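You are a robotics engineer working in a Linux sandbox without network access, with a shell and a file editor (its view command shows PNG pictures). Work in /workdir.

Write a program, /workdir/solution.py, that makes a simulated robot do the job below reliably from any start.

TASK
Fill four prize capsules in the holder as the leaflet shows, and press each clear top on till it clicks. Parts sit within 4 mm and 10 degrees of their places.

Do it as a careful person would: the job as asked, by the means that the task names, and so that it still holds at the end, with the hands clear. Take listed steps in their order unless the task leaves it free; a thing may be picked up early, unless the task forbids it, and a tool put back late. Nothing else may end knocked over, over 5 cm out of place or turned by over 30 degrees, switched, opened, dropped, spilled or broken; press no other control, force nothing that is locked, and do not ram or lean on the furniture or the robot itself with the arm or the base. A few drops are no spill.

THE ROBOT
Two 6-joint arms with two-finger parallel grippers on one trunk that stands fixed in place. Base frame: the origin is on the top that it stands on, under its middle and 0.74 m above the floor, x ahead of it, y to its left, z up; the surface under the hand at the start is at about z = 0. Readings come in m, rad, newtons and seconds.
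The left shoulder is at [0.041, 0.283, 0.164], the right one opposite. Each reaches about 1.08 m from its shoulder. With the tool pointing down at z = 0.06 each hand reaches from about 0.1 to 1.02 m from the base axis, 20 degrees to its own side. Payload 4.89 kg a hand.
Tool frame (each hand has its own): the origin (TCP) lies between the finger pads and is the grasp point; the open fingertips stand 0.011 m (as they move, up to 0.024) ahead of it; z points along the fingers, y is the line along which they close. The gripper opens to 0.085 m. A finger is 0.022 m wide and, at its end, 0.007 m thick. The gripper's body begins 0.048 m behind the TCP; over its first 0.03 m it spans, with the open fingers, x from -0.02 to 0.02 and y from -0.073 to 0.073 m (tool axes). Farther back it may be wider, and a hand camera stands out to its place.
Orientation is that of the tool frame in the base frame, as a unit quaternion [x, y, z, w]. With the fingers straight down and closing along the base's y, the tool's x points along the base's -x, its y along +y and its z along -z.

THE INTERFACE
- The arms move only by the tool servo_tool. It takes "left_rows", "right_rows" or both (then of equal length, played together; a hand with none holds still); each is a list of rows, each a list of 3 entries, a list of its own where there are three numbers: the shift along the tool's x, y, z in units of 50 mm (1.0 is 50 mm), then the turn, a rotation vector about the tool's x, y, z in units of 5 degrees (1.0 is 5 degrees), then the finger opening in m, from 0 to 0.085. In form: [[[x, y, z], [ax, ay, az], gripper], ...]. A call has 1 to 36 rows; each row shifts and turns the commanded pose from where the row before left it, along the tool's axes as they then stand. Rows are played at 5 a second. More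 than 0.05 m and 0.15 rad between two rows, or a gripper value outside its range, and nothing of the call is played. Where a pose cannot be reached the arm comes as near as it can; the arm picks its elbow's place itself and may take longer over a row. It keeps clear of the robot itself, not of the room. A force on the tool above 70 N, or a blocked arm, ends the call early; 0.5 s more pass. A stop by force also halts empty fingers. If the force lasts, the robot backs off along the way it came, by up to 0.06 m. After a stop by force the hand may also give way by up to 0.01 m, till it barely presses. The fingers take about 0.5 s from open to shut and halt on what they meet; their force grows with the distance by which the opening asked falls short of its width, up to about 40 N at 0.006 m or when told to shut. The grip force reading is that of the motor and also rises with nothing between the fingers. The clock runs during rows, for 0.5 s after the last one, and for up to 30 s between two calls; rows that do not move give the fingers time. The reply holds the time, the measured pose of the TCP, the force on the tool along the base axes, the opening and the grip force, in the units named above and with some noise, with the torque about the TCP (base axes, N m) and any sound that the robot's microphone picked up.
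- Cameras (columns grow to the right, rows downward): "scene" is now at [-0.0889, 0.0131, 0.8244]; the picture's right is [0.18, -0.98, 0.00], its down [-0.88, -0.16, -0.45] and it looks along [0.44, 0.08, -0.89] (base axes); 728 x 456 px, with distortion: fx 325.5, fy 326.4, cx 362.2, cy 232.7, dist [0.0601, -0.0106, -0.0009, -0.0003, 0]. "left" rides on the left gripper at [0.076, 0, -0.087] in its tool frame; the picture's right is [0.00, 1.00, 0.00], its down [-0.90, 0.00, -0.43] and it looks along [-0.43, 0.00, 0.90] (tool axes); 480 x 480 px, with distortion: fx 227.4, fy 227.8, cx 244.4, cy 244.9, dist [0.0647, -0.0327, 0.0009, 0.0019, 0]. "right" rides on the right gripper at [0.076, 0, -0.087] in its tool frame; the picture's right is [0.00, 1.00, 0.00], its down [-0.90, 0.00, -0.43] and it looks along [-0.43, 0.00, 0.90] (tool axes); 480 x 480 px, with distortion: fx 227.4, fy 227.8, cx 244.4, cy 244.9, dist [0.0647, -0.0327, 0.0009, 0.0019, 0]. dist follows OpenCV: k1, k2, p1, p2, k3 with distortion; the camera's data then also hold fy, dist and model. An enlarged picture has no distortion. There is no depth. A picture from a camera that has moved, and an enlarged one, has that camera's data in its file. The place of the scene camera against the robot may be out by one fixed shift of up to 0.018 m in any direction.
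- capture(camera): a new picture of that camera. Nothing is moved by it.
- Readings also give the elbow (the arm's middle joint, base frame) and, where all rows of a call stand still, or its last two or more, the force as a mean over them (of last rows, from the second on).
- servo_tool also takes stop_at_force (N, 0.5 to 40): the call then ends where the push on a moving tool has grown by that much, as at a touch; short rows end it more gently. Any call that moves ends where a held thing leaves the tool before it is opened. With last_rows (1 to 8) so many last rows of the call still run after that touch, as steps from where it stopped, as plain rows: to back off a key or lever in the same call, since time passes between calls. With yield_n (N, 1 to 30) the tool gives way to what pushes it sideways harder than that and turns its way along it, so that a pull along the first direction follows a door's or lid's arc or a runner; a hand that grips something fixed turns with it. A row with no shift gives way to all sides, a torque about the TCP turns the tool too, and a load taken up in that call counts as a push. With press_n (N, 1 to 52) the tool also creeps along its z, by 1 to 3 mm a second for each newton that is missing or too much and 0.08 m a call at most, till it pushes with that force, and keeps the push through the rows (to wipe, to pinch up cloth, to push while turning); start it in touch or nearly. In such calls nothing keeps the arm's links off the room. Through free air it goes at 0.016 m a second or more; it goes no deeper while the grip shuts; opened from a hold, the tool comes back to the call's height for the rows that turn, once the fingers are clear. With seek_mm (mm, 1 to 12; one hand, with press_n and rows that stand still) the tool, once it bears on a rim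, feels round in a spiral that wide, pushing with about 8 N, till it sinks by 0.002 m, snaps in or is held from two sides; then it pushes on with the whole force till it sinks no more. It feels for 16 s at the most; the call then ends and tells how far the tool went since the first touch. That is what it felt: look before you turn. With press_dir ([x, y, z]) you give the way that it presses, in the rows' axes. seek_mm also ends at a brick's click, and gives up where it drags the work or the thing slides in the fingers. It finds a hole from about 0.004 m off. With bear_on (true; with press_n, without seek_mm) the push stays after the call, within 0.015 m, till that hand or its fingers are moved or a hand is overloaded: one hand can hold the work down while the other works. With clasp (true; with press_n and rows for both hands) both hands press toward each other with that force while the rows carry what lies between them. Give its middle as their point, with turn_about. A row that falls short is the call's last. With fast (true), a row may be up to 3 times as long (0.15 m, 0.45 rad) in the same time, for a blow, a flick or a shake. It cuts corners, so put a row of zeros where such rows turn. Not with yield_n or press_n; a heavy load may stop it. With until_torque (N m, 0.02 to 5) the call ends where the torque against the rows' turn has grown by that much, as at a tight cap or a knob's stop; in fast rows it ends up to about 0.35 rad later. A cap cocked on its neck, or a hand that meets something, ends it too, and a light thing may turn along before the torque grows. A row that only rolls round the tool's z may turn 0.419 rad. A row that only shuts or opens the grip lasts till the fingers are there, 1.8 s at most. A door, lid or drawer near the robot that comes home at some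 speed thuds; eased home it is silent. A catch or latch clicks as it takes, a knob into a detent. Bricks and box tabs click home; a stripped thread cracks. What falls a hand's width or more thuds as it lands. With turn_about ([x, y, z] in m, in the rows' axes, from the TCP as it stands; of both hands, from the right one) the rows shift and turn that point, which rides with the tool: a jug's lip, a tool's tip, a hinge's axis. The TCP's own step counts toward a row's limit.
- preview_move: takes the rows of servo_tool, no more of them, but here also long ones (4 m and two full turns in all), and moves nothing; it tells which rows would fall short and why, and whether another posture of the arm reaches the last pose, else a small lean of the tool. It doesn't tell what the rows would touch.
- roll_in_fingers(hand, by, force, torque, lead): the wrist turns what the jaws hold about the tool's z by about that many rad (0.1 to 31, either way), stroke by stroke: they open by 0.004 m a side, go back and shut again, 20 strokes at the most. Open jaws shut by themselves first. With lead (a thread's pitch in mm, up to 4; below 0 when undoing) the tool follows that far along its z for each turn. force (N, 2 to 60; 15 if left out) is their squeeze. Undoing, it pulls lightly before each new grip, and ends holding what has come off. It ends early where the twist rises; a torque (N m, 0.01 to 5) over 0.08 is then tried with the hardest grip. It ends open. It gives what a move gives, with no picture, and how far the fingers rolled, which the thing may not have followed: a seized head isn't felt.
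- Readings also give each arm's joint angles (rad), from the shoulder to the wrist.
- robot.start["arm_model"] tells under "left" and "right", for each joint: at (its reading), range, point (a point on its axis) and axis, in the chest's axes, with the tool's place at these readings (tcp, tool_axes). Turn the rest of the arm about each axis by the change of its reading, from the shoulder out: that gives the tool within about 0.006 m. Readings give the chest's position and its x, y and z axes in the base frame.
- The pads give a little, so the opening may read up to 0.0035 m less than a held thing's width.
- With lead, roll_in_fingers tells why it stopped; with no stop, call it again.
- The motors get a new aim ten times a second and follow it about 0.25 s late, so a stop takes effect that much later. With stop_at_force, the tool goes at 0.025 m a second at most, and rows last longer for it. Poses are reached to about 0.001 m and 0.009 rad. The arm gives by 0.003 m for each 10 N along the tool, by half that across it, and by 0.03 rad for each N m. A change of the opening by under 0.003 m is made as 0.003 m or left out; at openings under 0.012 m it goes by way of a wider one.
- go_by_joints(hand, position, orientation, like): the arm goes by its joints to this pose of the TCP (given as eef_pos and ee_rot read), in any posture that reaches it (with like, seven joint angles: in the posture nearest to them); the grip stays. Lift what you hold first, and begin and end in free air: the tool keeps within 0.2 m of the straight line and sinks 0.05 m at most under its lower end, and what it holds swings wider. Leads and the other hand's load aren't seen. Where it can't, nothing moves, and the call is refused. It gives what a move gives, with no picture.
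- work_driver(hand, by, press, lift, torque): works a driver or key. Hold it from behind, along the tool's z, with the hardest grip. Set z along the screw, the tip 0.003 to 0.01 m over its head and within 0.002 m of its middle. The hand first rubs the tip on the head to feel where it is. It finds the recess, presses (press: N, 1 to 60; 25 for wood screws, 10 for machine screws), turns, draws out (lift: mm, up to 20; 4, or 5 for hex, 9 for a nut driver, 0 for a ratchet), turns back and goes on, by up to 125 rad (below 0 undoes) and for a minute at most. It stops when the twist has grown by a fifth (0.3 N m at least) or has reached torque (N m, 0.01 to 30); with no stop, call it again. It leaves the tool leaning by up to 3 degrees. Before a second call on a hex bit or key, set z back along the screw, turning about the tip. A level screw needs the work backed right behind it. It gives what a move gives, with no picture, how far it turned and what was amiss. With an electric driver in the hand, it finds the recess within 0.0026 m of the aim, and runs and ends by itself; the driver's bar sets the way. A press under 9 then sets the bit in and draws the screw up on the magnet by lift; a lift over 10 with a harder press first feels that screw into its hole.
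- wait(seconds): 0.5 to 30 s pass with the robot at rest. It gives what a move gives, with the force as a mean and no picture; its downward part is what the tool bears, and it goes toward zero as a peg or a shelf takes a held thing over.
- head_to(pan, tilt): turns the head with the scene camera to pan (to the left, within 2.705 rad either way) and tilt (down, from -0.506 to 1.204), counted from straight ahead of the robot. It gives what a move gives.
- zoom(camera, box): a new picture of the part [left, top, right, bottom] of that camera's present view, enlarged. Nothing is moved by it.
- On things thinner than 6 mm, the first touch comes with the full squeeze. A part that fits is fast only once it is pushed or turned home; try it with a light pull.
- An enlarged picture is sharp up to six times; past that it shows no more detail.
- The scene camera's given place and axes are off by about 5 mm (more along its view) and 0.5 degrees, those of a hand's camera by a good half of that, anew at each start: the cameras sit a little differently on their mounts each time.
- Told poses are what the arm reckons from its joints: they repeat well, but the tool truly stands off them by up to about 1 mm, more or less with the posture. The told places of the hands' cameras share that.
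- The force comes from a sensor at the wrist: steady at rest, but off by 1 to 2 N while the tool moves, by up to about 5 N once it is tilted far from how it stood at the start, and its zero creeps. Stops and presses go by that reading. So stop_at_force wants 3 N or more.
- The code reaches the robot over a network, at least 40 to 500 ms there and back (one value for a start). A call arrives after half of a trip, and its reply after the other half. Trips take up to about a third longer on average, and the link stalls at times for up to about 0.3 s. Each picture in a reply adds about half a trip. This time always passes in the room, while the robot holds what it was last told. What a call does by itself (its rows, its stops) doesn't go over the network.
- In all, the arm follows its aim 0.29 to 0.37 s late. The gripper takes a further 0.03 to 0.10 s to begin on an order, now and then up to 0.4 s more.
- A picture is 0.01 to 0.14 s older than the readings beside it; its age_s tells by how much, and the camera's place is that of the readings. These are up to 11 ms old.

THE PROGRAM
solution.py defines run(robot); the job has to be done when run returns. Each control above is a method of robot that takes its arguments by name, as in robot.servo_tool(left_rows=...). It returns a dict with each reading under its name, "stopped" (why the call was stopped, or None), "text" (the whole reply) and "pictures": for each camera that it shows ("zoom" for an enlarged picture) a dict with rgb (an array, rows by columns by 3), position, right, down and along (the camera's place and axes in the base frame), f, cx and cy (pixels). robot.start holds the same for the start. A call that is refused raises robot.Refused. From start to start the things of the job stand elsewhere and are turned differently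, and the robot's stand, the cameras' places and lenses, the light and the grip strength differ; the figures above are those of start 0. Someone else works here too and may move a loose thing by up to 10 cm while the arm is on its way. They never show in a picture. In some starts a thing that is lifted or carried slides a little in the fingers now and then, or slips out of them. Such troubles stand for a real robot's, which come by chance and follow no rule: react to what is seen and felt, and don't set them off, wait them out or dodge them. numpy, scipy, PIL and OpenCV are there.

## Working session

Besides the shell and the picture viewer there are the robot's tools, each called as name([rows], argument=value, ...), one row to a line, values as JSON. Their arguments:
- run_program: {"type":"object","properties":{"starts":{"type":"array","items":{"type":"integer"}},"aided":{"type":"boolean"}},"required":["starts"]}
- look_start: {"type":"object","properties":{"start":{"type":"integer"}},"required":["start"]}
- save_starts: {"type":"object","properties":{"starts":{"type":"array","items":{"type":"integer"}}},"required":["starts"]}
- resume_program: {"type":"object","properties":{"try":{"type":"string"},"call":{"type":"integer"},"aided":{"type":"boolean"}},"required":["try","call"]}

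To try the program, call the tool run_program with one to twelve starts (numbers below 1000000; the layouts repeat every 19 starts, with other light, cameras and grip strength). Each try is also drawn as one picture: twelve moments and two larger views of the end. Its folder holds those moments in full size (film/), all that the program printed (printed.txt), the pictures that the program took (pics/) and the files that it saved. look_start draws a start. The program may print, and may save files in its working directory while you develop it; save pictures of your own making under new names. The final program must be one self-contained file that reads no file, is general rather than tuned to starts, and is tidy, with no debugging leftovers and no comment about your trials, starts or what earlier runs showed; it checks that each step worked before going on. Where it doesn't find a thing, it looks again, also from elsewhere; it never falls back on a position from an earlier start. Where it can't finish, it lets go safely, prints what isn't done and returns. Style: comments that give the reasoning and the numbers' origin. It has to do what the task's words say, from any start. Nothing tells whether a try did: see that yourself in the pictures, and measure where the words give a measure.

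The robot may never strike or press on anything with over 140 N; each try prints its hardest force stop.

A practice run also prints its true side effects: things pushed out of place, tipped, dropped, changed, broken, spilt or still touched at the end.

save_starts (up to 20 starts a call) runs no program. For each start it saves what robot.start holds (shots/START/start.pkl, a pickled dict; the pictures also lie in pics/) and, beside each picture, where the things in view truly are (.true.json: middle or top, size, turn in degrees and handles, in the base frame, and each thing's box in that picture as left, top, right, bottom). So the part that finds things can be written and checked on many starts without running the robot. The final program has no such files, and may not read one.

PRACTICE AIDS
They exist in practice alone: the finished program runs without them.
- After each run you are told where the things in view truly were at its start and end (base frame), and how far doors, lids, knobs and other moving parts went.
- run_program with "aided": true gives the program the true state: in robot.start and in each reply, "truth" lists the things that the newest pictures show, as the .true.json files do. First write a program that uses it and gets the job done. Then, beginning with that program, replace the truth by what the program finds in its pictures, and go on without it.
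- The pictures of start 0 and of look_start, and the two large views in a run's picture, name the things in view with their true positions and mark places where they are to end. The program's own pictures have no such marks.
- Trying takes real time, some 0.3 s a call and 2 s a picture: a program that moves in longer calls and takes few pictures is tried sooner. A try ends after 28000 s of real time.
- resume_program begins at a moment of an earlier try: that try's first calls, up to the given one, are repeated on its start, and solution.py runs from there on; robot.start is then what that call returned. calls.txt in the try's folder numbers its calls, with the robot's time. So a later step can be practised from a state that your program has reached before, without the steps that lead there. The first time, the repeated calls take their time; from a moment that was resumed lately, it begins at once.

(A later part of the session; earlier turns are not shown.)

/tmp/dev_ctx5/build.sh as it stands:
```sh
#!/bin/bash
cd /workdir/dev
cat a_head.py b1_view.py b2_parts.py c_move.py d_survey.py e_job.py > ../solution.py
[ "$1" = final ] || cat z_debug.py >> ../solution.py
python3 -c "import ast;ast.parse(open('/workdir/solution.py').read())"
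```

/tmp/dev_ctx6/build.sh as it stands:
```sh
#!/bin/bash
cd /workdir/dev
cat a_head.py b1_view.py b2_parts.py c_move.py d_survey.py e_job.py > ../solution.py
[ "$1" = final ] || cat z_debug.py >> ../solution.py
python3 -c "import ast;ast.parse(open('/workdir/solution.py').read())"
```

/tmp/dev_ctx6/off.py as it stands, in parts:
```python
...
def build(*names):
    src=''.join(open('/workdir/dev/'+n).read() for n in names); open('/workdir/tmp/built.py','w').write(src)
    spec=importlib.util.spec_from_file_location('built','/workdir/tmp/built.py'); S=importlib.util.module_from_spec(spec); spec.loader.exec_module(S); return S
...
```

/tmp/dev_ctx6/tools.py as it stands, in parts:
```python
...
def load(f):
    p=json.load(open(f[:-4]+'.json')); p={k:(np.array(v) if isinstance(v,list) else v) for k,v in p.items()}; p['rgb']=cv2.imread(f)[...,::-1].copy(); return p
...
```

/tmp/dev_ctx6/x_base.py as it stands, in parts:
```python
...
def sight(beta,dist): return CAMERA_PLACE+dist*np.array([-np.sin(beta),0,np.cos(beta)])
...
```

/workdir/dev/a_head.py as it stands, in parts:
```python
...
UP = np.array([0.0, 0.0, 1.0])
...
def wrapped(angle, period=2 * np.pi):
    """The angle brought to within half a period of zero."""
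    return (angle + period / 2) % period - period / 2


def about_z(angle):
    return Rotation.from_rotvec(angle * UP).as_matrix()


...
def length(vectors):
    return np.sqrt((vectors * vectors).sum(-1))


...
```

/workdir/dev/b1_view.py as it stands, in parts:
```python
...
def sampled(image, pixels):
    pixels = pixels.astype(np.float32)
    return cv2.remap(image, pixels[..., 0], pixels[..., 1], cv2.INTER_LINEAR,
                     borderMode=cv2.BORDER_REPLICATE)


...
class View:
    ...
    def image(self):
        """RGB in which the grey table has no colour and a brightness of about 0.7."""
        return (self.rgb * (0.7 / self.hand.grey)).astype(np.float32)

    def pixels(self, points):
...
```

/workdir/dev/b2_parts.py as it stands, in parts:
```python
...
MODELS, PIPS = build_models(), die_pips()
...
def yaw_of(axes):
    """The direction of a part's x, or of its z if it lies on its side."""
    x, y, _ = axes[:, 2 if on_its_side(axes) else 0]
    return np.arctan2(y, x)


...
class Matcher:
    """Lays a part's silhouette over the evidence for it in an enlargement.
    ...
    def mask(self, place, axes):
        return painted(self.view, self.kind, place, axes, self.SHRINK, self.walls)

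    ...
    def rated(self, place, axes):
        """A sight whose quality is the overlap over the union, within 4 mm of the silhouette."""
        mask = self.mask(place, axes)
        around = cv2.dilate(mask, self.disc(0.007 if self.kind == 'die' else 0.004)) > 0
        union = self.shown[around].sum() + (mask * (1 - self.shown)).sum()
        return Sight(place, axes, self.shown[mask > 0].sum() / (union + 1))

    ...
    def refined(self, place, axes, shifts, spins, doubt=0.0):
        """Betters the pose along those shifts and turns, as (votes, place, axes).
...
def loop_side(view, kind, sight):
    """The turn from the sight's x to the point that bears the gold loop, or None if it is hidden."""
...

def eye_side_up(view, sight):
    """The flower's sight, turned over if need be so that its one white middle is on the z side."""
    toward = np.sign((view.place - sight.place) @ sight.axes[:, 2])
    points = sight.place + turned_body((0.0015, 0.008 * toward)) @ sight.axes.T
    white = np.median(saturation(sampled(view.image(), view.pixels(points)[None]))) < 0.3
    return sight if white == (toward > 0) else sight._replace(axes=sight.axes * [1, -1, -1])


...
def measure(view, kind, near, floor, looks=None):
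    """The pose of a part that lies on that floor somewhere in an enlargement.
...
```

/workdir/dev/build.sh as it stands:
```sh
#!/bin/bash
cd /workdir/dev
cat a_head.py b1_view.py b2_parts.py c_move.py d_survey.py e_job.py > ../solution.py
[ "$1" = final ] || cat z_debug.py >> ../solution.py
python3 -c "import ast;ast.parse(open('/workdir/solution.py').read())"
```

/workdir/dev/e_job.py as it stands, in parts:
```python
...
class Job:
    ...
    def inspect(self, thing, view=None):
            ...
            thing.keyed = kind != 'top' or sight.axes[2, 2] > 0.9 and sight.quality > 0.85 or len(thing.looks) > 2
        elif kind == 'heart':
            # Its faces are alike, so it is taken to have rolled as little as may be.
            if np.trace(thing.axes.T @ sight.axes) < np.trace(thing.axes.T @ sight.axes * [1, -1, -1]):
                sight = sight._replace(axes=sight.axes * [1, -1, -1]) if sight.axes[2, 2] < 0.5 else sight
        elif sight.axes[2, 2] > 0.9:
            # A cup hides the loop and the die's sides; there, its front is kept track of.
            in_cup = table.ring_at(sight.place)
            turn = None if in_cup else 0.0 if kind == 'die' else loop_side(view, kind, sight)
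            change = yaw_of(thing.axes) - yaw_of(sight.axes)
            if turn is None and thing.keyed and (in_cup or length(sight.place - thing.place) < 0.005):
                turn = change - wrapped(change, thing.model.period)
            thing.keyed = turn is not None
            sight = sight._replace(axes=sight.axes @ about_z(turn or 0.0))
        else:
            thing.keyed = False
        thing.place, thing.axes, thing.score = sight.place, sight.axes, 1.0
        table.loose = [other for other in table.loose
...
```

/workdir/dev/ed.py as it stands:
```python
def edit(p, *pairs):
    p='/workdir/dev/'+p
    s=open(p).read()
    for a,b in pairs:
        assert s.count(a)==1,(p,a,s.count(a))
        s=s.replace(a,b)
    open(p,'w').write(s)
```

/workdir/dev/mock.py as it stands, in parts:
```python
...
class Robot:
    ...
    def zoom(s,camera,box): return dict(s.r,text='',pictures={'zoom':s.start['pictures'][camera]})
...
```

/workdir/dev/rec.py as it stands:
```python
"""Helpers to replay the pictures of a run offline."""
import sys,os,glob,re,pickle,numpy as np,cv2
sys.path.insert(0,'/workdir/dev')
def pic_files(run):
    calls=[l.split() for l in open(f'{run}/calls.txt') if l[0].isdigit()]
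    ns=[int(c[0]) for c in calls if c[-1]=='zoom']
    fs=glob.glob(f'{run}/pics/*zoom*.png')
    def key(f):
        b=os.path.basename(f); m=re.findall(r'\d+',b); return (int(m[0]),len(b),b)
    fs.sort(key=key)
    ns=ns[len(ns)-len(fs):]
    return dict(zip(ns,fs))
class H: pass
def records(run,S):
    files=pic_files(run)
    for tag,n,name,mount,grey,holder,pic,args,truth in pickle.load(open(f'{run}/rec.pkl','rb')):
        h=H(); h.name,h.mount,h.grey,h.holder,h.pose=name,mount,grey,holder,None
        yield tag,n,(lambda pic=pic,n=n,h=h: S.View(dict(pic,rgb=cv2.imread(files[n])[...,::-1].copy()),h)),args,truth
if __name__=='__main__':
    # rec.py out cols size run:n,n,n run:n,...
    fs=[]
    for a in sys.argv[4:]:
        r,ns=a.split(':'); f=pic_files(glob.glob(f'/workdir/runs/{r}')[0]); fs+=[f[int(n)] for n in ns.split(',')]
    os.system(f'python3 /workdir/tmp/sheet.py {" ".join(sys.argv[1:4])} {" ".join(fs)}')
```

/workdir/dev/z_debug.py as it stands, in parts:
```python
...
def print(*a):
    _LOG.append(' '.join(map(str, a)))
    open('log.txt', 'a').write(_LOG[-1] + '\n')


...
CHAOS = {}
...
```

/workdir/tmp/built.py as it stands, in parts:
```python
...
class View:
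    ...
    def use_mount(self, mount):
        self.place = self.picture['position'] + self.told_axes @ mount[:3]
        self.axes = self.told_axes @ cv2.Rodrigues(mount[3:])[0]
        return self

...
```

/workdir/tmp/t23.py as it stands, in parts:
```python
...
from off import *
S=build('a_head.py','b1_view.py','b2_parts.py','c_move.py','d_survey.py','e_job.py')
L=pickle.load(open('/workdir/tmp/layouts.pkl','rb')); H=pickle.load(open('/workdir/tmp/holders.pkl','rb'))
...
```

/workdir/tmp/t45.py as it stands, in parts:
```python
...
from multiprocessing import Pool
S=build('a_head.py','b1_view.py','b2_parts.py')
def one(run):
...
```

View /workdir/runs/066_start202/film.png

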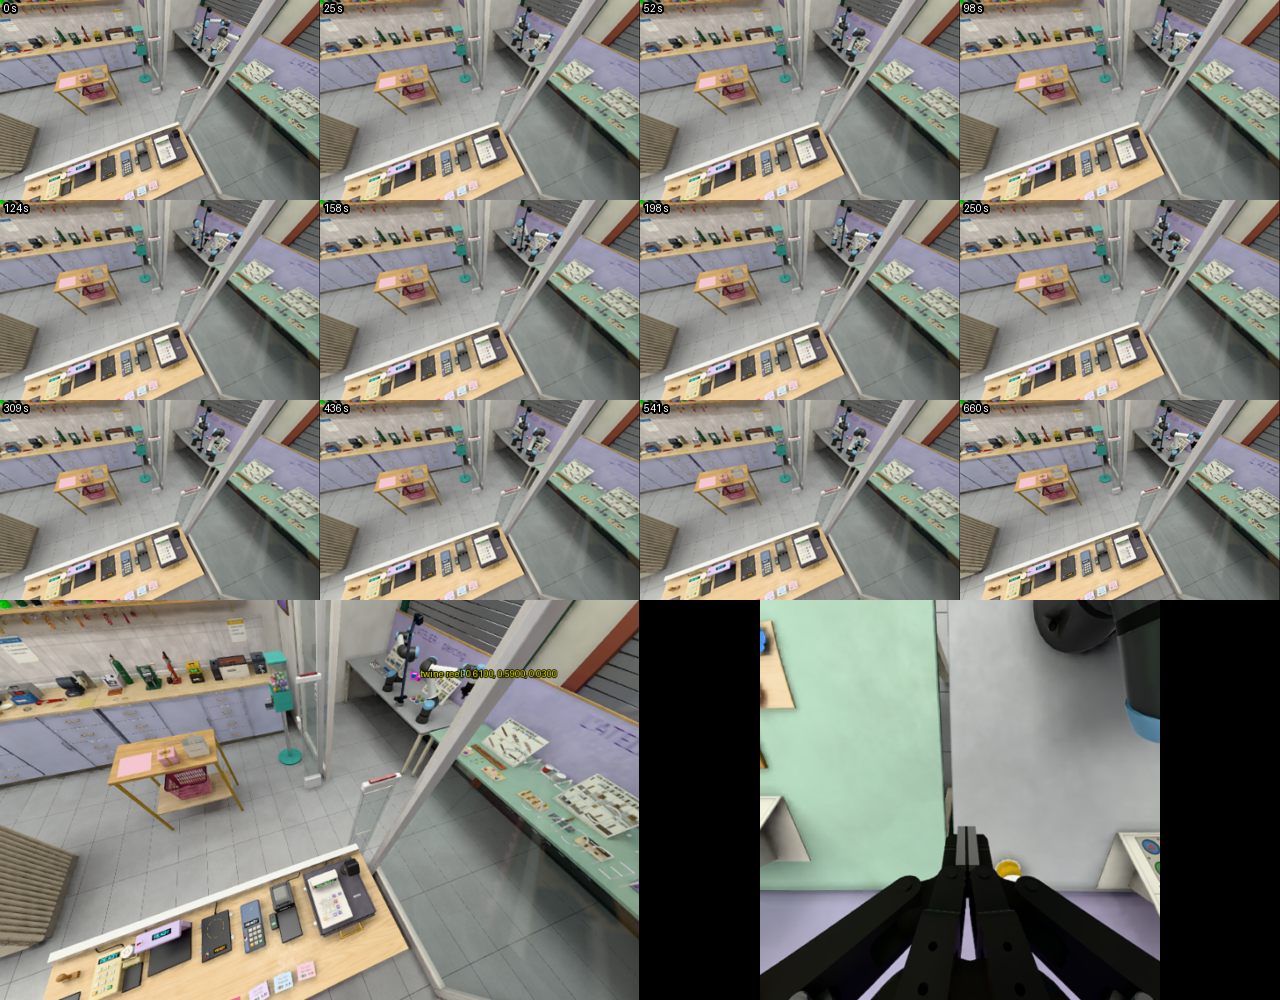

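```bash
cd /workdir; ls runs/066_start202 runs/066_start202/film; ls runs/066_start202/pics | tail -14; ls runs/066_start201/pics | wc -l; cat tmp/sheet.py
```

```text
runs/066_start202:
calls.txt
film
film.png
pics
printed.txt
solution.py

runs/066_start202/film:
00_0s.png
01_25s.png
02_52s.png
03_98s.png
04_124s.png
05_158s.png
06_198s.png
07_250s.png
08_309s.png
09_436s.png
10_541s.png
11_660s.png
417_zoom.json
417_zoom.png
420_zoom.json
420_zoom.png
428_zoom.json
428_zoom.png
439_zoom.json
439_zoom.png
445_zoom.json
445_zoom.png
448_zoom.json
448_zoom.png
457_zoom.json
457_zoom.png
182
import sys,cv2,numpy as np,os
# usage: sheet.py out cols size files...
out,cols,size=sys.argv[1],int(sys.argv[2]),int(sys.argv[3]); ims=[]
for f in sys.argv[4:]:
    im=cv2.imread(f); s=size/max(im.shape[:2]); im=cv2.resize(im,None,fx=s,fy=s,interpolation=cv2.INTER_AREA if s<1 else cv2.INTER_CUBIC)
    c=np.zeros((size,size,3),np.uint8); c[:im.shape[0],:im.shape[1]]=im[:size,:size]; cv2.putText(c,os.path.basename(f)[:-4],(4,14),0,.45,(0,0,255),1); ims.append(c)
while len(ims)%cols: ims.append(ims[0]*0)
cv2.imwrite(out,np.vstack([np.hstack(ims[a:a+cols]) for a in range(0,len(ims),cols)]))
```

```bash
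cd /workdir; tail -22 runs/066_start202/calls.txt | cut -c1-110; cat > tmp/caps.py <<'E'
"""caps.py OUT SIZE RUN...: the last close-up of each of the four rings in each run"""
import sys,glob,json,re,os,numpy as np,cv2
rows=[]; size=int(sys.argv[2])
for pat in sys.argv[3:]:
  for run in sorted(glob.glob('/workdir/runs/'+pat)):
    fs=sorted(glob.glob(run+'/pics/*zoom.json'),key=lambda f:int(re.findall(r'\d+',os.path.basename(f))[0]))
    last={}
    for f in fs:
        j=json.load(open(f)); p,a=np.array(j['position']),np.array(j['along'])
        im=None
        if a[2]>-0.5: continue
        w=cv2.imread(f[:-4]+'png').shape[1]
        ray=np.array(j['right'])*(w/2-j['cx'])/j['f']+np.array(j['down'])*(w/2-j['cy'])/j['f']+a; ray/=np.linalg.norm(ray)
        q=p+ray*(0.02-p[2])/ray[2]; d=np.linalg.norm(q-p)
        if abs(d-0.15)<0.006 and abs(w/j['f']*d/2-0.036)<0.004:
            last[tuple(np.round(q[:2]/0.002).astype(int))]=(f,q)
    picks=[]
    for f,q in sorted(last.values(),key=lambda e:-fs.index(e[0])):
        if all(np.linalg.norm(q-r)>0.03 for _,r in picks): picks.append((f,q))
    picks=sorted(picks[:4],key=lambda e:(round(e[1][0]-picks[0][1][0],1),e[1][1]))
    row=[cv2.resize(cv2.imread(f[:-4]+'png'),(size,size),interpolation=cv2.INTER_AREA) for f,_ in picks]
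    cv2.putText(row[0],run[-3:],(4,14),0,.5,(0,0,255),2); rows.append(np.hstack(row+[row[0]*0]*(4-len(row))))
if len(rows)>3:
    rows+= [rows[0]*0]*(len(rows)%2); rows=[np.hstack(rows[i:i+2]) for i in range(0,len(rows),2)]
cv2.imwrite(sys.argv[1],np.vstack(rows))
E
python3 tmp/caps.py tmp/caps66.png 170 '066_*'
```

```text
399 625.2 s zoom
400 625.6 s preview_move
401 629.7 s servo_tool
402 629.8 s zoom
403 631.3 s servo_tool
404 632.7 s servo_tool
405 634.4 s servo_tool
406 636.1 s servo_tool
407 638.0 s servo_tool
408 638.1 s preview_move
409 639.7 s servo_tool
410 639.8 s zoom
411 641.8 s servo_tool
412 641.9 s preview_move
413 643.8 s servo_tool
414 645.5 s servo_tool
415 646.9 s servo_tool
416 649.0 s servo_tool
417 651.1 s servo_tool
418 653.0 s servo_tool
419 653.2 s preview_move
420 660.3 s servo_tool
```

View /workdir/tmp/caps66.png

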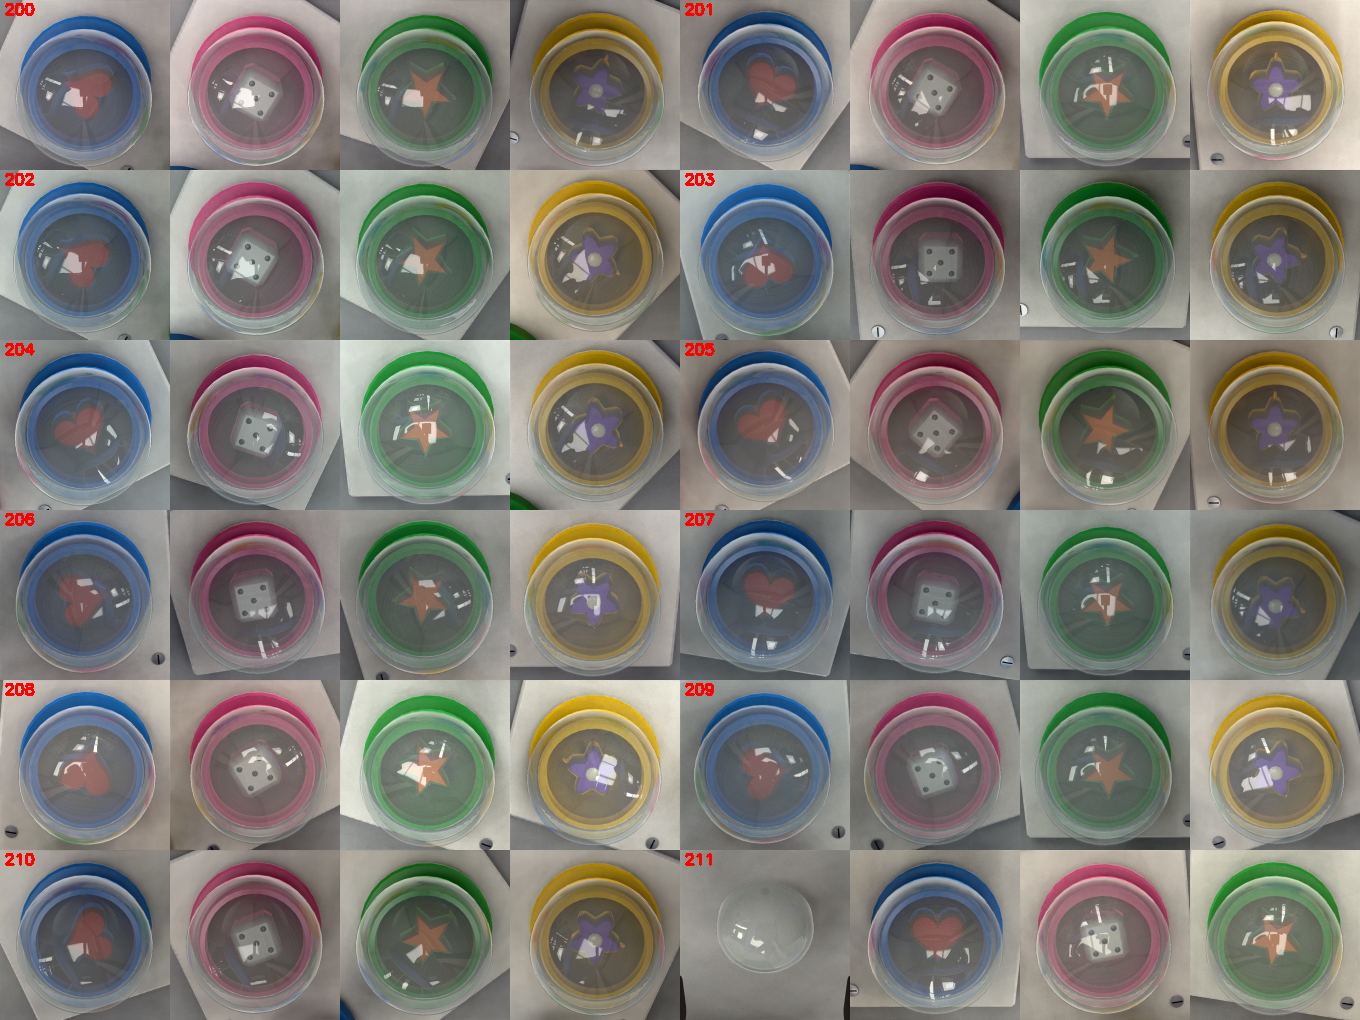

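```bash
cd /workdir; dev/build.sh
```

```text
(no output)
```

run_program(starts=[204,205,211], aided=true)

```text
start 204: the program ran to its end; ended at 880 s after 502 calls; force stops 0; side effects: none; picture: runs/067_start204/film.png
truly, at the start (base frame, m): capsule cup middle [0.229, -0.165, 0.014], turned 164.0 degrees; dice prize middle [0.288, 0.309, 0.009], turned 101.0 degrees; capsule cup middle [0.142, 0.292, 0.014], turned -2.0 degrees; heart prize middle [0.408, 0.002, 0.008], turned 173.0 degrees; capsule cup middle [0.403, 0.166, 0.014], turned -75.0 degrees; flower prize middle [0.234, 0.164, 0.008], turned -167.0 degrees; capsule cup middle [0.466, 0.287, 0.014], turned -47.0 degrees; star prize middle [0.149, -0.328, 0.008], turned -92.0 degrees; capsule top middle [0.135, -0.054, 0.014], turned -34.0 degrees; capsule top middle [0.377, -0.111, 0.014], turned 145.0 degrees; capsule top middle [0.341, -0.232, 0.014], turned 22.0 degrees; capsule top middle [0.43, -0.349, 0.014], turned 122.0 degrees; leaflet middle [0.591, -0.002, 0.133], turned -90.0 degrees; twine reel middle [0.62, 0.48, 0.03], turned -180.0 degrees; twine reel middle [0.62, -0.48, 0.03], turned -100.0 degrees
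truly, at the end (base frame, m): capsule cup middle [0.248, 0.042, 0.022], turned 165.0 degrees; dice prize middle [0.248, 0.041, 0.021], turned 1.0 degrees; capsule cup middle [0.248, -0.042, 0.022], turned -12.0 degrees; heart prize middle [0.248, -0.041, 0.02], turned -87.0 degrees; capsule cup middle [0.332, 0.042, 0.022], turned -74.0 degrees; flower prize middle [0.334, 0.043, 0.02], turned -90.0 degrees; capsule cup middle [0.332, -0.042, 0.022], turned -43.0 degrees; star prize middle [0.334, -0.043, 0.02], turned -91.0 degrees; capsule top middle [0.248, 0.042, 0.044], turned -34.0 degrees; capsule top middle [0.332, 0.042, 0.044], turned 144.0 degrees; capsule top middle [0.332, -0.042, 0.044], turned 3.0 degrees; capsule top middle [0.248, -0.042, 0.044], turned 122.0 degrees; case cover middle [0.392, 0.688, 0.058], turned -90.0 degrees; drip board middle [0.251, 0.71, 0.003], turned -90.0 degrees; twine reel middle [0.61, 0.59, 0.03], turned -140.0 degrees

start 205: the program ran to its end; ended at 709 s after 459 calls; force stops 0; side effects: none; picture: runs/067_start205/film.png
truly, at the start (base frame, m): capsule cup middle [0.278, 0.195, 0.014], turned 25.0 degrees; dice prize middle [0.409, -0.025, 0.009], turned -41.0 degrees; capsule cup middle [0.052, 0.1, 0.014], turned 180.0 degrees; heart prize middle [0.253, -0.393, 0.008], turned 87.0 degrees; capsule cup middle [0.371, 0.269, 0.014], turned 40.0 degrees; flower prize middle [0.279, 0.048, 0.008], turned -152.0 degrees; capsule cup middle [0.1, 0.254, 0.014], turned -147.0 degrees; star prize middle [0.426, -0.374, 0.008], turned 69.0 degrees; capsule top middle [0.173, -0.2, 0.014], turned -152.0 degrees; capsule top middle [0.123, -0.112, 0.014], turned 106.0 degrees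; capsule top middle [0.289, -0.295, 0.014], turned -127.0 degrees; capsule top middle [0.368, -0.134, 0.014], turned 14.0 degrees; twine reel middle [0.57, -0.53, 0.03], turned -100.0 degrees; leaflet middle [0.534, -0.05, 0.133], turned -90.0 degrees; twine reel middle [0.57, 0.43, 0.03], turned 180.0 degrees
truly, at the end (base frame, m): capsule cup middle [0.198, -0.008, 0.022], turned 25.0 degrees; dice prize middle [0.199, -0.007, 0.021], turned -90.0 degrees; capsule cup middle [0.198, -0.092, 0.022], turned -159.0 degrees; heart prize middle [0.198, -0.091, 0.02], turned -88.0 degrees; capsule cup middle [0.282, -0.008, 0.022], turned 40.0 degrees; flower prize middle [0.282, -0.008, 0.02], turned -89.0 degrees; capsule cup middle [0.282, -0.092, 0.022], turned -147.0 degrees; star prize middle [0.284, -0.091, 0.02], turned -90.0 degrees; capsule top middle [0.282, -0.092, 0.044], turned -152.0 degrees; capsule top middle [0.198, -0.008, 0.044], turned 136.0 degrees; capsule top middle [0.198, -0.092, 0.044], turned -127.0 degrees; capsule top middle [0.282, -0.008, 0.044], turned 14.0 degrees; case cover middle [0.342, 0.638, 0.058], turned -90.0 degrees; twine reel middle [0.57, -0.53, 0.03], turned -100.0 degrees; twine reel middle [0.57, 0.43, 0.03], turned 180.0 degrees; taper insert middle [0.325, 0.9, 0.008], turned -90.0 degrees

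start 211: the program ran to its end; ended at 1006 s after 571 calls; force stops 0; side effects: none; picture: runs/067_start211/film.png
truly, at the start (base frame, m): capsule cup middle [0.216, 0.116, 0.014], turned -112.0 degrees; dice prize middle [0.053, -0.076, 0.009], turned -115.0 degrees; capsule cup middle [0.133, 0.248, 0.014], turned 101.0 degrees; heart prize middle [0.206, -0.266, 0.008], turned -17.0 degrees; capsule cup middle [0.304, 0.184, 0.014], turned 59.0 degrees; flower prize middle [0.149, 0.132, 0.008], turned 51.0 degrees; capsule cup middle [0.337, 0.331, 0.014], turned -172.0 degrees; star prize middle [0.254, -0.1, 0.008], turned 29.0 degrees; capsule top middle [0.384, -0.311, 0.014], turned 148.0 degrees; capsule top middle [0.052, -0.132, 0.014], turned -99.0 degrees; capsule top middle [0.311, -0.2, 0.014], turned 53.0 degrees; capsule top middle [0.059, -0.226, 0.014], turned -125.0 degrees; leaflet middle [0.485, 0.017, 0.133], turned -88.0 degrees; twine reel middle [0.52, 0.48, 0.03], turned -180.0 degrees; twine reel middle [0.51, 0.59, 0.03], turned -140.0 degrees; twine reel middle [0.52, -0.48, 0.03], turned -100.0 degrees
truly, at the end (base frame, m): capsule cup middle [0.148, 0.042, 0.022], turned -83.0 degrees; dice prize middle [0.148, 0.042, 0.021], turned -92.0 degrees; capsule cup middle [0.148, -0.042, 0.022], turned 112.0 degrees; heart prize middle [0.147, -0.041, 0.02], turned -90.0 degrees; capsule cup middle [0.231, 0.042, 0.022], turned 60.0 degrees; flower prize middle [0.234, 0.043, 0.02], turned -90.0 degrees; capsule cup middle [0.232, -0.042, 0.022], turned -171.0 degrees; star prize middle [0.233, -0.042, 0.02], turned -89.0 degrees; capsule top middle [0.148, -0.042, 0.044], turned 148.0 degrees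; capsule top middle [0.231, 0.042, 0.044], turned -59.0 degrees; capsule top middle [0.232, -0.042, 0.044], turned 53.0 degrees; capsule top middle [0.148, 0.042, 0.044], turned -86.0 degrees; case cover middle [0.292, 0.688, 0.058], turned -90.0 degrees; twine reel middle [0.51, 0.59, 0.03], turned -140.0 degrees; twine reel middle [0.52, -0.48, 0.03], turned -100.0 degrees
```

```bash
cd /workdir; dev/build.sh final; md5sum solution.py; for s in 204 205 211; do echo == $s; grep -B3 -A3 "Trying" runs/067_start$s/log.txt | cut -c1-170; grep -c "aside" runs/067_start$s/log.txt; grep VERDICT runs/067_start$s/log.txt; done
```

```text
7fc48e1d65f488a6d9f2bf3a8a64b51f  solution.py
== 204
[89 160s]  put short 1.2 [0.1, 0.6, 1.0] [0.332, 0.041, 0.039, 1.92, 0.0]
[94 166s]  cup yellow True err [-0.5, -1.0, 0.0] tilt 0/0
[97 171s]  lie blue l [0.024, 0.401, 0.014] q 0.00 err [-51.9, 147.9, 0.0] tilt 180/0
Trying again: the blue cup is not where it was seen.
[97 171s] RECOVER [0.151, 0.27, 0.077, 2.094, -0.4] 
[100 173s] note 1 top(0.14,-0.06)1.1 top(0.43,-0.35)1.1 top(0.38,-0.11)1.0 heart(0.41,-0.00)1.0 star(0.15,-0.33)1.0 top(0.34,-0.23)1.0 pink(0.23,-0.17)0.9 flower(0.23,0.1
[103 179s]  lie blue l [0.076, 0.252, 0.014] q 0.94 err [0.0, -0.8, -0.0] tilt 0/0
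--
[250 459s]  lie star r [0.256, -0.264, 0.008] q 0.96 err [0.4, -1.4, 0.0] yaw 72 tilt 0/0
[250 459s] pick star right [0.27, -0.255, 0.034, -2.552, 0.0]
[260 479s]  held star q 0.92 moved [1.1, 1.0, -0.9] err [1.6, -0.2, 0.3] yaw -0 tilt 1/0 | exp err [0.1, 0.0, -0.6] yaw 1 tilt 0/0 gap 0.0172 19.3
Trying again: the right hand cannot get to [ 0.33 -0.05  0.08 -2.36  0.55].
[260 479s] RECOVER [0.269, -0.255, 0.076, -2.552, 0.0] 
[260 479s]  aside 0.01
[265 490s]  put short 1.7 [0.3, -0.2, 1.6] [0.268, -0.253, 0.033, -2.443, 0.005]
3
[0 0s] VERDICT h 1.0 3, d 1.4 91, s 1.3 -1, f 1.3 0, BAD pink dice 1.4 yaw 91 tilt 0
== 205
[178 303s]  lie heart r [0.363, -0.242, 0.008] q 0.96 err [-0.2, -0.1, 0.0] yaw 1 tilt 0/0
[178 303s] pick heart right [0.354, -0.235, 0.034, -0.49, 0.0]
[182 312s]   servo {} stopped in row 4 (right hand): the held thing left the tool; the commanded pose is now the [0.3547, -0.2345, 0.0395] [0.6, 0.1, -1.0]
Trying again: the fingers missed the heart.
[182 312s] RECOVER [0.355, -0.234, 0.04, -0.49, 0.0] stopped in row 4 (right hand): the held thing left the tool; the commanded pose is now the
[187 318s] note 1 top(0.17,-0.20)1.1 die(0.41,-0.03)1.0 star(0.43,-0.38)1.0 top(0.12,-0.11)1.0 flower(0.28,0.05)0.7 top(0.37,-0.13)1.1 top(0.28,-0.29)1.0 heart(0.36,-0.24
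[191 324s]  lie heart r [0.364, -0.239, 0.008] q 0.96 err [0.1, -0.2, 0.0] yaw 0 tilt 0/0
3
[0 0s] VERDICT h 1.0 2, d 1.7 0, s 1.3 0, f 1.1 1
== 211
4
[0 0s] VERDICT h 1.4 0, d 1.0 -2, s 0.1 1, f 1.3 0
```

```bash
cd /workdir; md5sum solution.py; grep -n "die" runs/067_start204/log.txt | grep -v note | cut -c1-170; grep -n "star" runs/067_start204/log.txt | grep -v note | cut -c1-150; echo; cat runs/06[1457]_*/log.txt runs/05[0-8]_*/log.txt | grep "lie die" | grep -o "yaw -\?[0-9]* tilt 0/0" | awk '{y=$2<0?-$2:$2; k=(y<20)?"0":(y>160)?"180":(y>70&&y<110)?"90":"other"; c[k]++} END{for(k in c) print k,c[k]}'
```

```text
7fc48e1d65f488a6d9f2bf3a8a64b51f  solution.py
51:[209 372s]  lie die l [0.288, 0.308, 0.009] q 0.84 err [0.3, -1.3, 0.0] yaw -91 tilt 0/0
52:[209 372s] pick die left [0.3, 0.31, 0.037, 0.179, 0.0]
53:[215 385s]  held die q 0.78 moved [0.1, -0.9, 0.0] err [0.7, -1.5, 0.2] yaw -90 tilt 2/0 | exp err [0.6, -0.6, 0.2] yaw -90 tilt 0/0 gap 0.0180 18.7
54:[218 390s]  held die q 0.71 moved [-0.8, 1.1, -0.8] err [-0.0, -0.0, 1.1] yaw -90 tilt 28/26 | exp err [-1.1, 0.4, 0.1] yaw -90 tilt 28/26 gap 0.0180 19.1
57:[227 404s]  lie die l [0.248, 0.04, 0.021] q 0.88 err [-0.3, -1.5, -0.0] yaw -90 tilt 0/0
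129:[457 799s]  under die q 0.75 off 1.5 turn -1 err [0.4, -0.5, -0.0] yaw -90 tilt 0/0
58:[234 427s]  lie star r [0.148, -0.329, 0.007] q 0.97 err [0.3, -1.0, -0.0] yaw -0 tilt 0/0
59:[234 427s] pick star right [0.154, -0.32, 0.029, -2.241, -0.5]
60:[240 439s]  held star q 0.90 moved [0.3, 0.6, -0.2] err [1.0, -0.8, -0.3] yaw -0 tilt 0/0 | exp err [0.3, -0.7, -0.3] yaw -0 tilt 0/0 gap 0.0219 19
63:[250 459s]  lie star r [0.256, -0.264, 0.008] q 0.96 err [0.4, -1.4, 0.0] yaw 72 tilt 0/0
64:[250 459s] pick star right [0.27, -0.255, 0.034, -2.552, 0.0]
65:[260 479s]  held star q 0.92 moved [1.1, 1.0, -0.9] err [1.6, -0.2, 0.3] yaw -0 tilt 1/0 | exp err [0.1, 0.0, -0.6] yaw 1 tilt 0/0 gap 0.0172 19.3
71:[274 503s]  lie star r [0.257, -0.264, 0.008] q 0.96 err [-0.2, -1.2, 0.0] yaw 0 tilt 0/0
72:[277 508s]  lie star r [0.257, -0.264, 0.008] q 0.96 err [0.2, -1.4, 0.0] yaw -0 tilt 0/0
73:[277 508s] pick star right [0.251, -0.25, 0.034, -1.205, 0.0]
74:[283 520s]  held star q 0.93 moved [0.8, 0.4, 0.1] err [1.0, 0.1, -0.1] yaw -0 tilt 0/0 | exp err [0.8, -0.8, -0.0] yaw -0 tilt 0/0 gap 0.0177 18.8
75:[286 524s]  held star q 0.85 moved [-0.0, -0.2, -0.4] err [-0.1, -0.4, -0.2] yaw 6 tilt 31/32 | exp err [0.0, -0.2, -0.5] yaw 6 tilt 31/32 gap 0.01
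78:[295 538s]  lie star r [0.33, -0.038, 0.019] q 0.88 err [0.4, 0.3, -0.0] yaw 0 tilt 0/0
81:[305 551s]  lie star r [0.331, -0.042, 0.019] q 0.87 err [0.5, -0.7, -0.0] yaw -0 tilt 0/0
84:[315 564s]  lie star r [0.332, -0.042, 0.019] q 0.88 err [0.1, -0.2, -0.0] yaw -0 tilt 0/0
118:[424 745s]  under star q 0.85 off 0.6 turn 0 err [-0.8, -0.6, -0.0] yaw 1 tilt 0/0

other 13
0 169
90 18
180 15
```

```bash
cd /workdir; cat > tmp/t46.py <<'E'
import sys,glob,itertools,time; sys.path.insert(0,'/workdir/dev')
from off import *; import rec
from multiprocessing import Pool
S=build('a_head.py','b1_view.py','b2_parts.py')
def one(run):
    out=[]
    try:
      for tag,n,view,args,truth in rec.records(run,S):
        if tag=='lie' and args[0]=='die' and args[2]==0 and truth:
            t=[a for a in truth if 'dice' in a['name']]
            if not t or t[0]['tilt']>5: continue
            v=view(); s=S.measure(v,'die',args[1],0.0)
            if s.quality<0.45 or s.axes[2,2]<0.9: continue
            M=S.Matcher(v,'die',args[1],False)
            rs=[M.refined(s.place,s.axes@S.about_z(k*np.pi/2),0.0005*np.eye(3)[:2],0.03*S.UP[None]) for k in range(4)]
            q=[M.rated(*r[1:]).quality for r in rs]; vo=[r[0] for r in rs]; area=M.mask(s.place,s.axes).sum()
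            err=np.degrees(S.wrapped(S.yaw_of(s.axes)-np.radians(t[0]['yaw']+90)))
            toward=(v.place-s.place)@s.axes; toward/=np.linalg.norm(toward)
            out.append((run[-12:],n,round(err),round(s.quality,2),np.round(q,2).tolist(),np.round(np.array(vo)/area,2).tolist(),np.round(toward,2).tolist()))
    except Exception as e: print(run,repr(e)[:80])
    return out
if __name__=='__main__':
  R=sum(Pool(2).map(one,[r for r in sorted(glob.glob('/workdir/runs/0[56]*')) if os.path.exists(r+'/rec.pkl') and os.path.exists(r+'/pics')],1),[])
  pickle.dump(R,open('/workdir/tmp/t46.pkl','wb'))
  print(len(R))
  for r in R:
    m=r[5][0]-max(r[5][1:])
    if abs(r[2])>20 or m<0.06: print('BAD' if abs(r[2])>20 else '   ',*r,round(m,2))
  print(np.percentile([r[5][0]-max(r[5][1:]) for r in R],[5,10,25,50,75]))
E
time python3 tmp/t46.py 2>&1 | tail -45 | cut -c1-150; python3 dev/rec.py tmp/a.png 2 450 067_start204:209,215
```

```text
126
    050_start112 242 0 0.87 [0.8700000047683716, 0.6899999976158142, 0.7300000190734863, 0.8399999737739563] [0.83, 0.63, 0.66, 0.8] [-0.36, 0.09, 0.9
    050_start112 245 0 0.87 [0.8700000047683716, 0.6100000143051147, 0.6700000166893005, 0.8199999928474426] [0.85, 0.52, 0.59, 0.8] [-0.47, -0.02, 0.
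    050_start114 189 0 0.82 [0.8299999833106995, 0.6600000262260437, 0.6800000071525574, 0.800000011920929] [0.8, 0.59, 0.62, 0.78] [0.37, -0.06, 0.93
    050_start114 192 0 0.86 [0.8600000143051147, 0.6899999976158142, 0.7300000190734863, 0.8299999833106995] [0.83, 0.61, 0.66, 0.79] [0.36, 0.0, 0.93
    050_start118 228 0 0.89 [0.8899999856948853, 0.7099999785423279, 0.75, 0.8600000143051147] [0.82, 0.61, 0.65, 0.78] [0.37, 0.0, 0.93] 0.04
    050_start120 217 0 0.85 [0.8500000238418579, 0.7099999785423279, 0.7300000190734863, 0.8199999928474426] [0.76, 0.6, 0.62, 0.74] [-0.36, -0.02, 0.
    055_start124 315 -1 0.87 [0.8700000047683716, 0.6100000143051147, 0.6600000262260437, 0.8199999928474426] [0.82, 0.51, 0.56, 0.77] [0.48, -0.0, 0.
    056_start111 303 1 0.86 [0.8600000143051147, 0.6100000143051147, 0.6600000262260437, 0.800000011920929] [0.78, 0.49, 0.53, 0.73] [0.46, -0.05, 0.8
    056_start131 385 0 0.87 [0.8799999952316284, 0.7099999785423279, 0.7300000190734863, 0.8500000238418579] [0.83, 0.63, 0.66, 0.81] [-0.36, 0.1, 0.9
    056_start131 388 0 0.88 [0.8600000143051147, 0.7099999785423279, 0.7400000095367432, 0.8399999737739563] [0.8, 0.62, 0.65, 0.78] [-0.36, 0.0, 0.93
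    056_start131 391 0 0.86 [0.8500000238418579, 0.6200000047683716, 0.6600000262260437, 0.8100000023841858] [0.78, 0.49, 0.54, 0.73] [-0.47, 0.01, 0.
    060_start133 261 0 0.85 [0.8600000143051147, 0.6800000071525574, 0.7099999785423279, 0.8299999833106995] [0.8, 0.59, 0.62, 0.77] [0.38, -0.06, 0.9
    060_start133 264 -1 0.87 [0.8799999952316284, 0.6899999976158142, 0.7300000190734863, 0.8399999737739563] [0.83, 0.61, 0.65, 0.8] [0.37, 0.01, 0.9
    060_start134 316 0 0.87 [0.8700000047683716, 0.7200000286102295, 0.7400000095367432, 0.8500000238418579] [0.77, 0.6, 0.62, 0.75] [-0.35, -0.01, 0.
    060_start135 380 0 0.87 [0.8700000047683716, 0.8199999928474426, 0.7300000190734863, 0.6899999976158142] [0.8, 0.75, 0.64, 0.58] [-0.01, -0.36, 0.
    060_start136 207 0 0.82 [0.8199999928474426, 0.7799999713897705, 0.699999988079071, 0.6600000262260437] [0.76, 0.71, 0.61, 0.55] [-0.01, -0.35, 0.
    060_start136 274 -1 0.87 [0.8799999952316284, 0.6600000262260437, 0.699999988079071, 0.8399999737739563] [0.8, 0.55, 0.58, 0.77] [-0.45, -0.01, 0.
    060_start136 277 0 0.85 [0.8500000238418579, 0.6899999976158142, 0.7099999785423279, 0.8299999833106995] [0.73, 0.55, 0.56, 0.72] [-0.35, -0.01, 0
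    061_start139 219 0 0.88 [0.8799999952316284, 0.7200000286102295, 0.7400000095367432, 0.8600000143051147] [0.82, 0.63, 0.65, 0.8] [-0.36, -0.0, 0.9
    061_start142 224 0 0.88 [0.8799999952316284, 0.8399999737739563, 0.7200000286102295, 0.6800000071525574] [0.82, 0.76, 0.63, 0.56] [0.01, -0.36, 0.
    061_start144 214 1 0.83 [0.8399999737739563, 0.6800000071525574, 0.7099999785423279, 0.8199999928474426] [0.7, 0.52, 0.55, 0.7] [-0.36, -0.0, 0.93
    061_start144 217 1 0.82 [0.8100000023841858, 0.5899999737739563, 0.6299999952316284, 0.7699999809265137] [0.68, 0.41, 0.44, 0.64] [-0.48, -0.01, 0
    061_start147 299 0 0.85 [0.8600000143051147, 0.699999988079071, 0.7200000286102295, 0.8299999833106995] [0.79, 0.6, 0.61, 0.76] [0.34, -0.06, 0.94
    063_start150 214 0 0.88 [0.8799999952316284, 0.7400000095367432, 0.75, 0.8700000047683716] [0.81, 0.66, 0.66, 0.81] [-0.34, 0.1, 0.94] 0.0
    063_start150 217 -1 0.86 [0.8600000143051147, 0.6299999952316284, 0.6700000166893005, 0.8199999928474426] [0.81, 0.52, 0.58, 0.77] [-0.46, -0.01, 
    063_start152 188 0 0.84 [0.8500000238418579, 0.6499999761581421, 0.6899999976158142, 0.800000011920929] [0.87, 0.63, 0.67, 0.82] [0.38, -0.08, 0.9
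    063_start152 191 0 0.89 [0.8899999856948853, 0.6899999976158142, 0.7200000286102295, 0.8500000238418579] [0.87, 0.63, 0.66, 0.83] [0.37, -0.01, 0.
    064_start154 241 0 0.92 [0.9200000166893005, 0.8600000143051147, 0.75, 0.7099999785423279] [0.87, 0.81, 0.68, 0.62] [0.0, -0.36, 0.93] 0.06
    064_start155 211 0 0.82 [0.8199999928474426, 0.5899999737739563, 0.6299999952316284, 0.7699999809265137] [0.8, 0.51, 0.55, 0.75] [0.47, -0.0, 0.88
    064_start156 223 0 0.86 [0.8600000143051147, 0.7099999785423279, 0.7400000095367432, 0.8299999833106995] [0.76, 0.6, 0.62, 0.73] [0.34, -0.01, 0.9
    064_start157 231 2 0.79 [0.8100000023841858, 0.5699999928474426, 0.6200000047683716, 0.7699999809265137] [0.67, 0.38, 0.43, 0.63] [0.49, -0.02, 0.
    065_start157 241 0 0.81 [0.8100000023841858, 0.5699999928474426, 0.6200000047683716, 0.7699999809265137] [0.68, 0.39, 0.45, 0.65] [0.49, -0.01, 0.
    065_start158 223 1 0.88 [0.8899999856948853, 0.699999988079071, 0.7300000190734863, 0.8600000143051147] [0.86, 0.63, 0.66, 0.83] [-0.36, -0.0, 0.9
    065_start162 210 1 0.87 [0.8600000143051147, 0.8199999928474426, 0.699999988079071, 0.6600000262260437] [0.82, 0.76, 0.62, 0.55] [0.03, 0.37, 0.93
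BAD 067_start204 209 -91 0.84 [0.8299999833106995, 0.8399999737739563, 0.6899999976158142, 0.699999988079071] [0.84, 0.84, 0.65, 0.65] [0.08, 0.35, 0.
    067_start211 324 0 0.88 [0.8999999761581421, 0.8399999737739563, 0.7200000286102295, 0.6800000071525574] [0.86, 0.8, 0.65, 0.59] [-0.09, -0.36, 0.
    067_start211 327 0 0.89 [0.8899999856948853, 0.8500000238418579, 0.7300000190734863, 0.6899999976158142] [0.85, 0.79, 0.66, 0.59] [0.01, -0.37, 0.
[0.02   0.03   0.0525 0.08   0.13  ]
real	0m24.310s
user	0m46.845s
sys	0m0.171s
```

View /workdir/tmp/a.png

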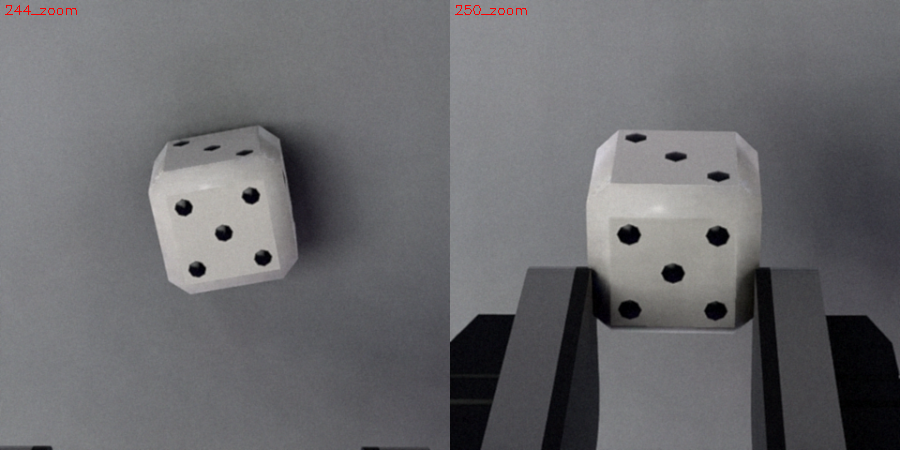

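```bash
cd /workdir/dev; PYTHONPATH=. python3 - <<'E'
from ed import edit
edit('b2_parts.py',
('''def eye_side_up(view, sight):
''','''def three_side(view, sight):
    """The turn from the sight's x to the die's front, or None if its sides don't tell.

    A three and a two differ by one thin pip, so each pip that should show has a whole vote:
    for that turn if its darkest spot has under 0.6 of the light round it, and else against.
    """
    light, turns, votes = view.image().mean(2), np.arange(4) * np.pi / 2, np.zeros(4)
    for (index, turn), (normal, outline) in itertools.product(enumerate(turns), PIPS):
        axes, middle = sight.axes @ about_z(turn), outline.mean(0)
        toward = view.place - sight.place - axes @ middle
        if not normal[2] and axes @ normal @ toward > 0.2 * length(toward):
            circles = middle + np.array([0.0, 0.6, 1.2, 2.0])[:, None, None] * (outline - middle)
            seen = sampled(light, view.pixels(sight.place + circles @ axes.T))
            votes[index] += np.sign(0.6 * np.median(seen[-1]) - seen[:-1].min())
    return turns[votes.argmax()] if votes.max() > max(1, np.sort(votes)[-2]) else None


def eye_side_up(view, sight):
'''))
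edit('e_job.py',
('''            turn = None if in_cup else 0.0 if kind == 'die' else loop_side(view, kind, sight)
''','''            turn = None if in_cup else three_side(view, sight) if kind == 'die' else loop_side(view, kind, sight)
'''))
E
cd ..; cat > tmp/t47.py <<'E'
import sys,glob,itertools,time,collections; sys.path.insert(0,'/workdir/dev')
from off import *; import rec
from multiprocessing import Pool
S=build('a_head.py','b1_view.py','b2_parts.py')
def one(run):
    out=[]
    try:
      for tag,n,view,args,truth in rec.records(run,S):
        if tag=='lie' and args[0]=='die' and args[2]==0 and truth:
            t=[a for a in truth if 'dice' in a['name']]
            if not t or t[0]['tilt']>5: continue
            v=view(); s=S.measure(v,'die',args[1],0.0)
            if s.quality<0.45 or s.axes[2,2]<0.9: continue
            turn=S.three_side(v,s)
            err=None if turn is None else round(np.degrees(S.wrapped(S.yaw_of(s.axes)+turn-np.radians(t[0]['yaw']+90)))/90)
            toward=(v.place-s.place)@s.axes; toward/=np.linalg.norm(toward)
            out.append((run[-12:],n,err,turn,np.round(toward,2).tolist()))
    except Exception as e: print(run,repr(e)[:80])
    return out
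if __name__=='__main__':
  R=sum(Pool(2).map(one,[r for r in sorted(glob.glob('/workdir/runs/0[3456]*')) if os.path.exists(r+'/rec.pkl') and os.path.exists(r+'/pics')],1),[])
  print(collections.Counter(r[2] for r in R))
  for r in R:
    if r[2]!=0 or r[3]: print(*r)
E
time python3 tmp/t47.py 2>&1 | tail -25 | cut -c1-150
```

```text
Counter({0: 153})
s/037_start0 1151 0 1.5707963267948966 [0.05, 0.34, 0.94]
s/037_start0 1154 0 1.5707963267948966 [-0.02, 0.35, 0.94]
067_start204 209 0 1.5707963267948966 [0.08, 0.35, 0.94]
real	0m22.670s
user	0m44.292s
sys	0m0.134s
```

```bash
cd /workdir; python3 - <<'E'
import sys; sys.path.insert(0,'dev'); import rec,json,numpy as np
f=rec.pic_files('runs/066_start204'); ns=[n for n in f if 92<n<175]; print(ns)
for n in ns[:12]:
    j=json.load(open(f[n][:-3]+'json')); print(n,np.round(j['position'],3),np.round(j['along'],2))
import os; os.system('python3 tmp/sheet.py tmp/a.png 6 200 '+' '.join(f[n] for n in ns[:12]))
E
```

```text
[94, 97, 103, 112, 115, 118, 130, 133, 136, 174]
94 [0.344 0.004 0.165] [-0.15  0.4  -0.9 ]
97 [0.202 0.179 0.128] [-0.37  0.65 -0.67]
103 [0.212 0.207 0.124] [-0.48  0.57 -0.67]
112 [0.285 0.182 0.168] [-0.27  0.33 -0.9 ]
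115 [0.335 0.132 0.073] [-0.6   0.71 -0.37]
118 [0.325 0.15  0.073] [-0.6   0.71 -0.37]
130 [0.292 0.181 0.16 ] [-0.33  0.4  -0.86]
133 [0.338 0.132 0.073] [-0.6   0.71 -0.37]
136 [0.327 0.149 0.073] [-0.6   0.71 -0.37]
174 [0.211 0.041 0.165] [ 0.42 -0.   -0.91]
```

View /workdir/tmp/a.png

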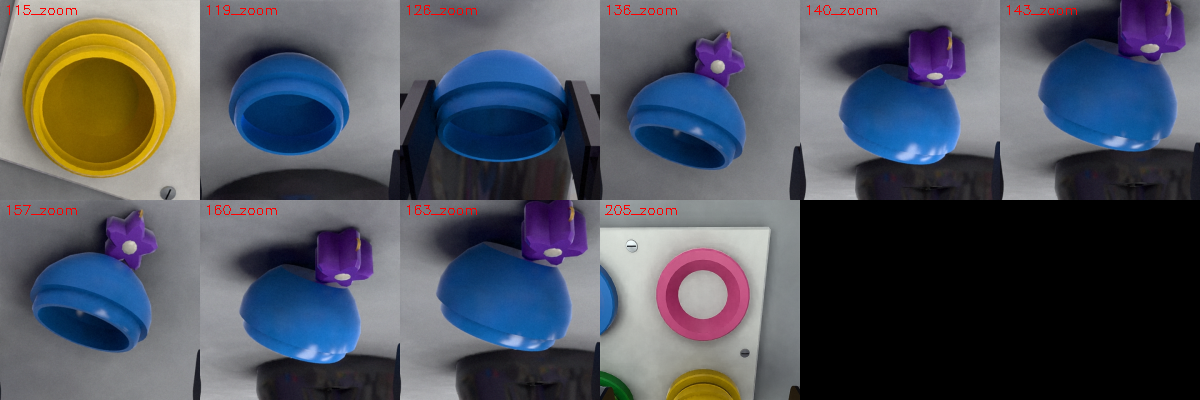

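```bash
cd /workdir; dev/build.sh final; cp solution.py tmp/final_v2.py; md5sum solution.py; awk 'length>120{print FNR": "length}' solution.py; grep -c "DEV\|CHAOS\|truth\|open(" solution.py
```

```text
b323cd3973df7650e22ec863737d7c92  solution.py
0
```

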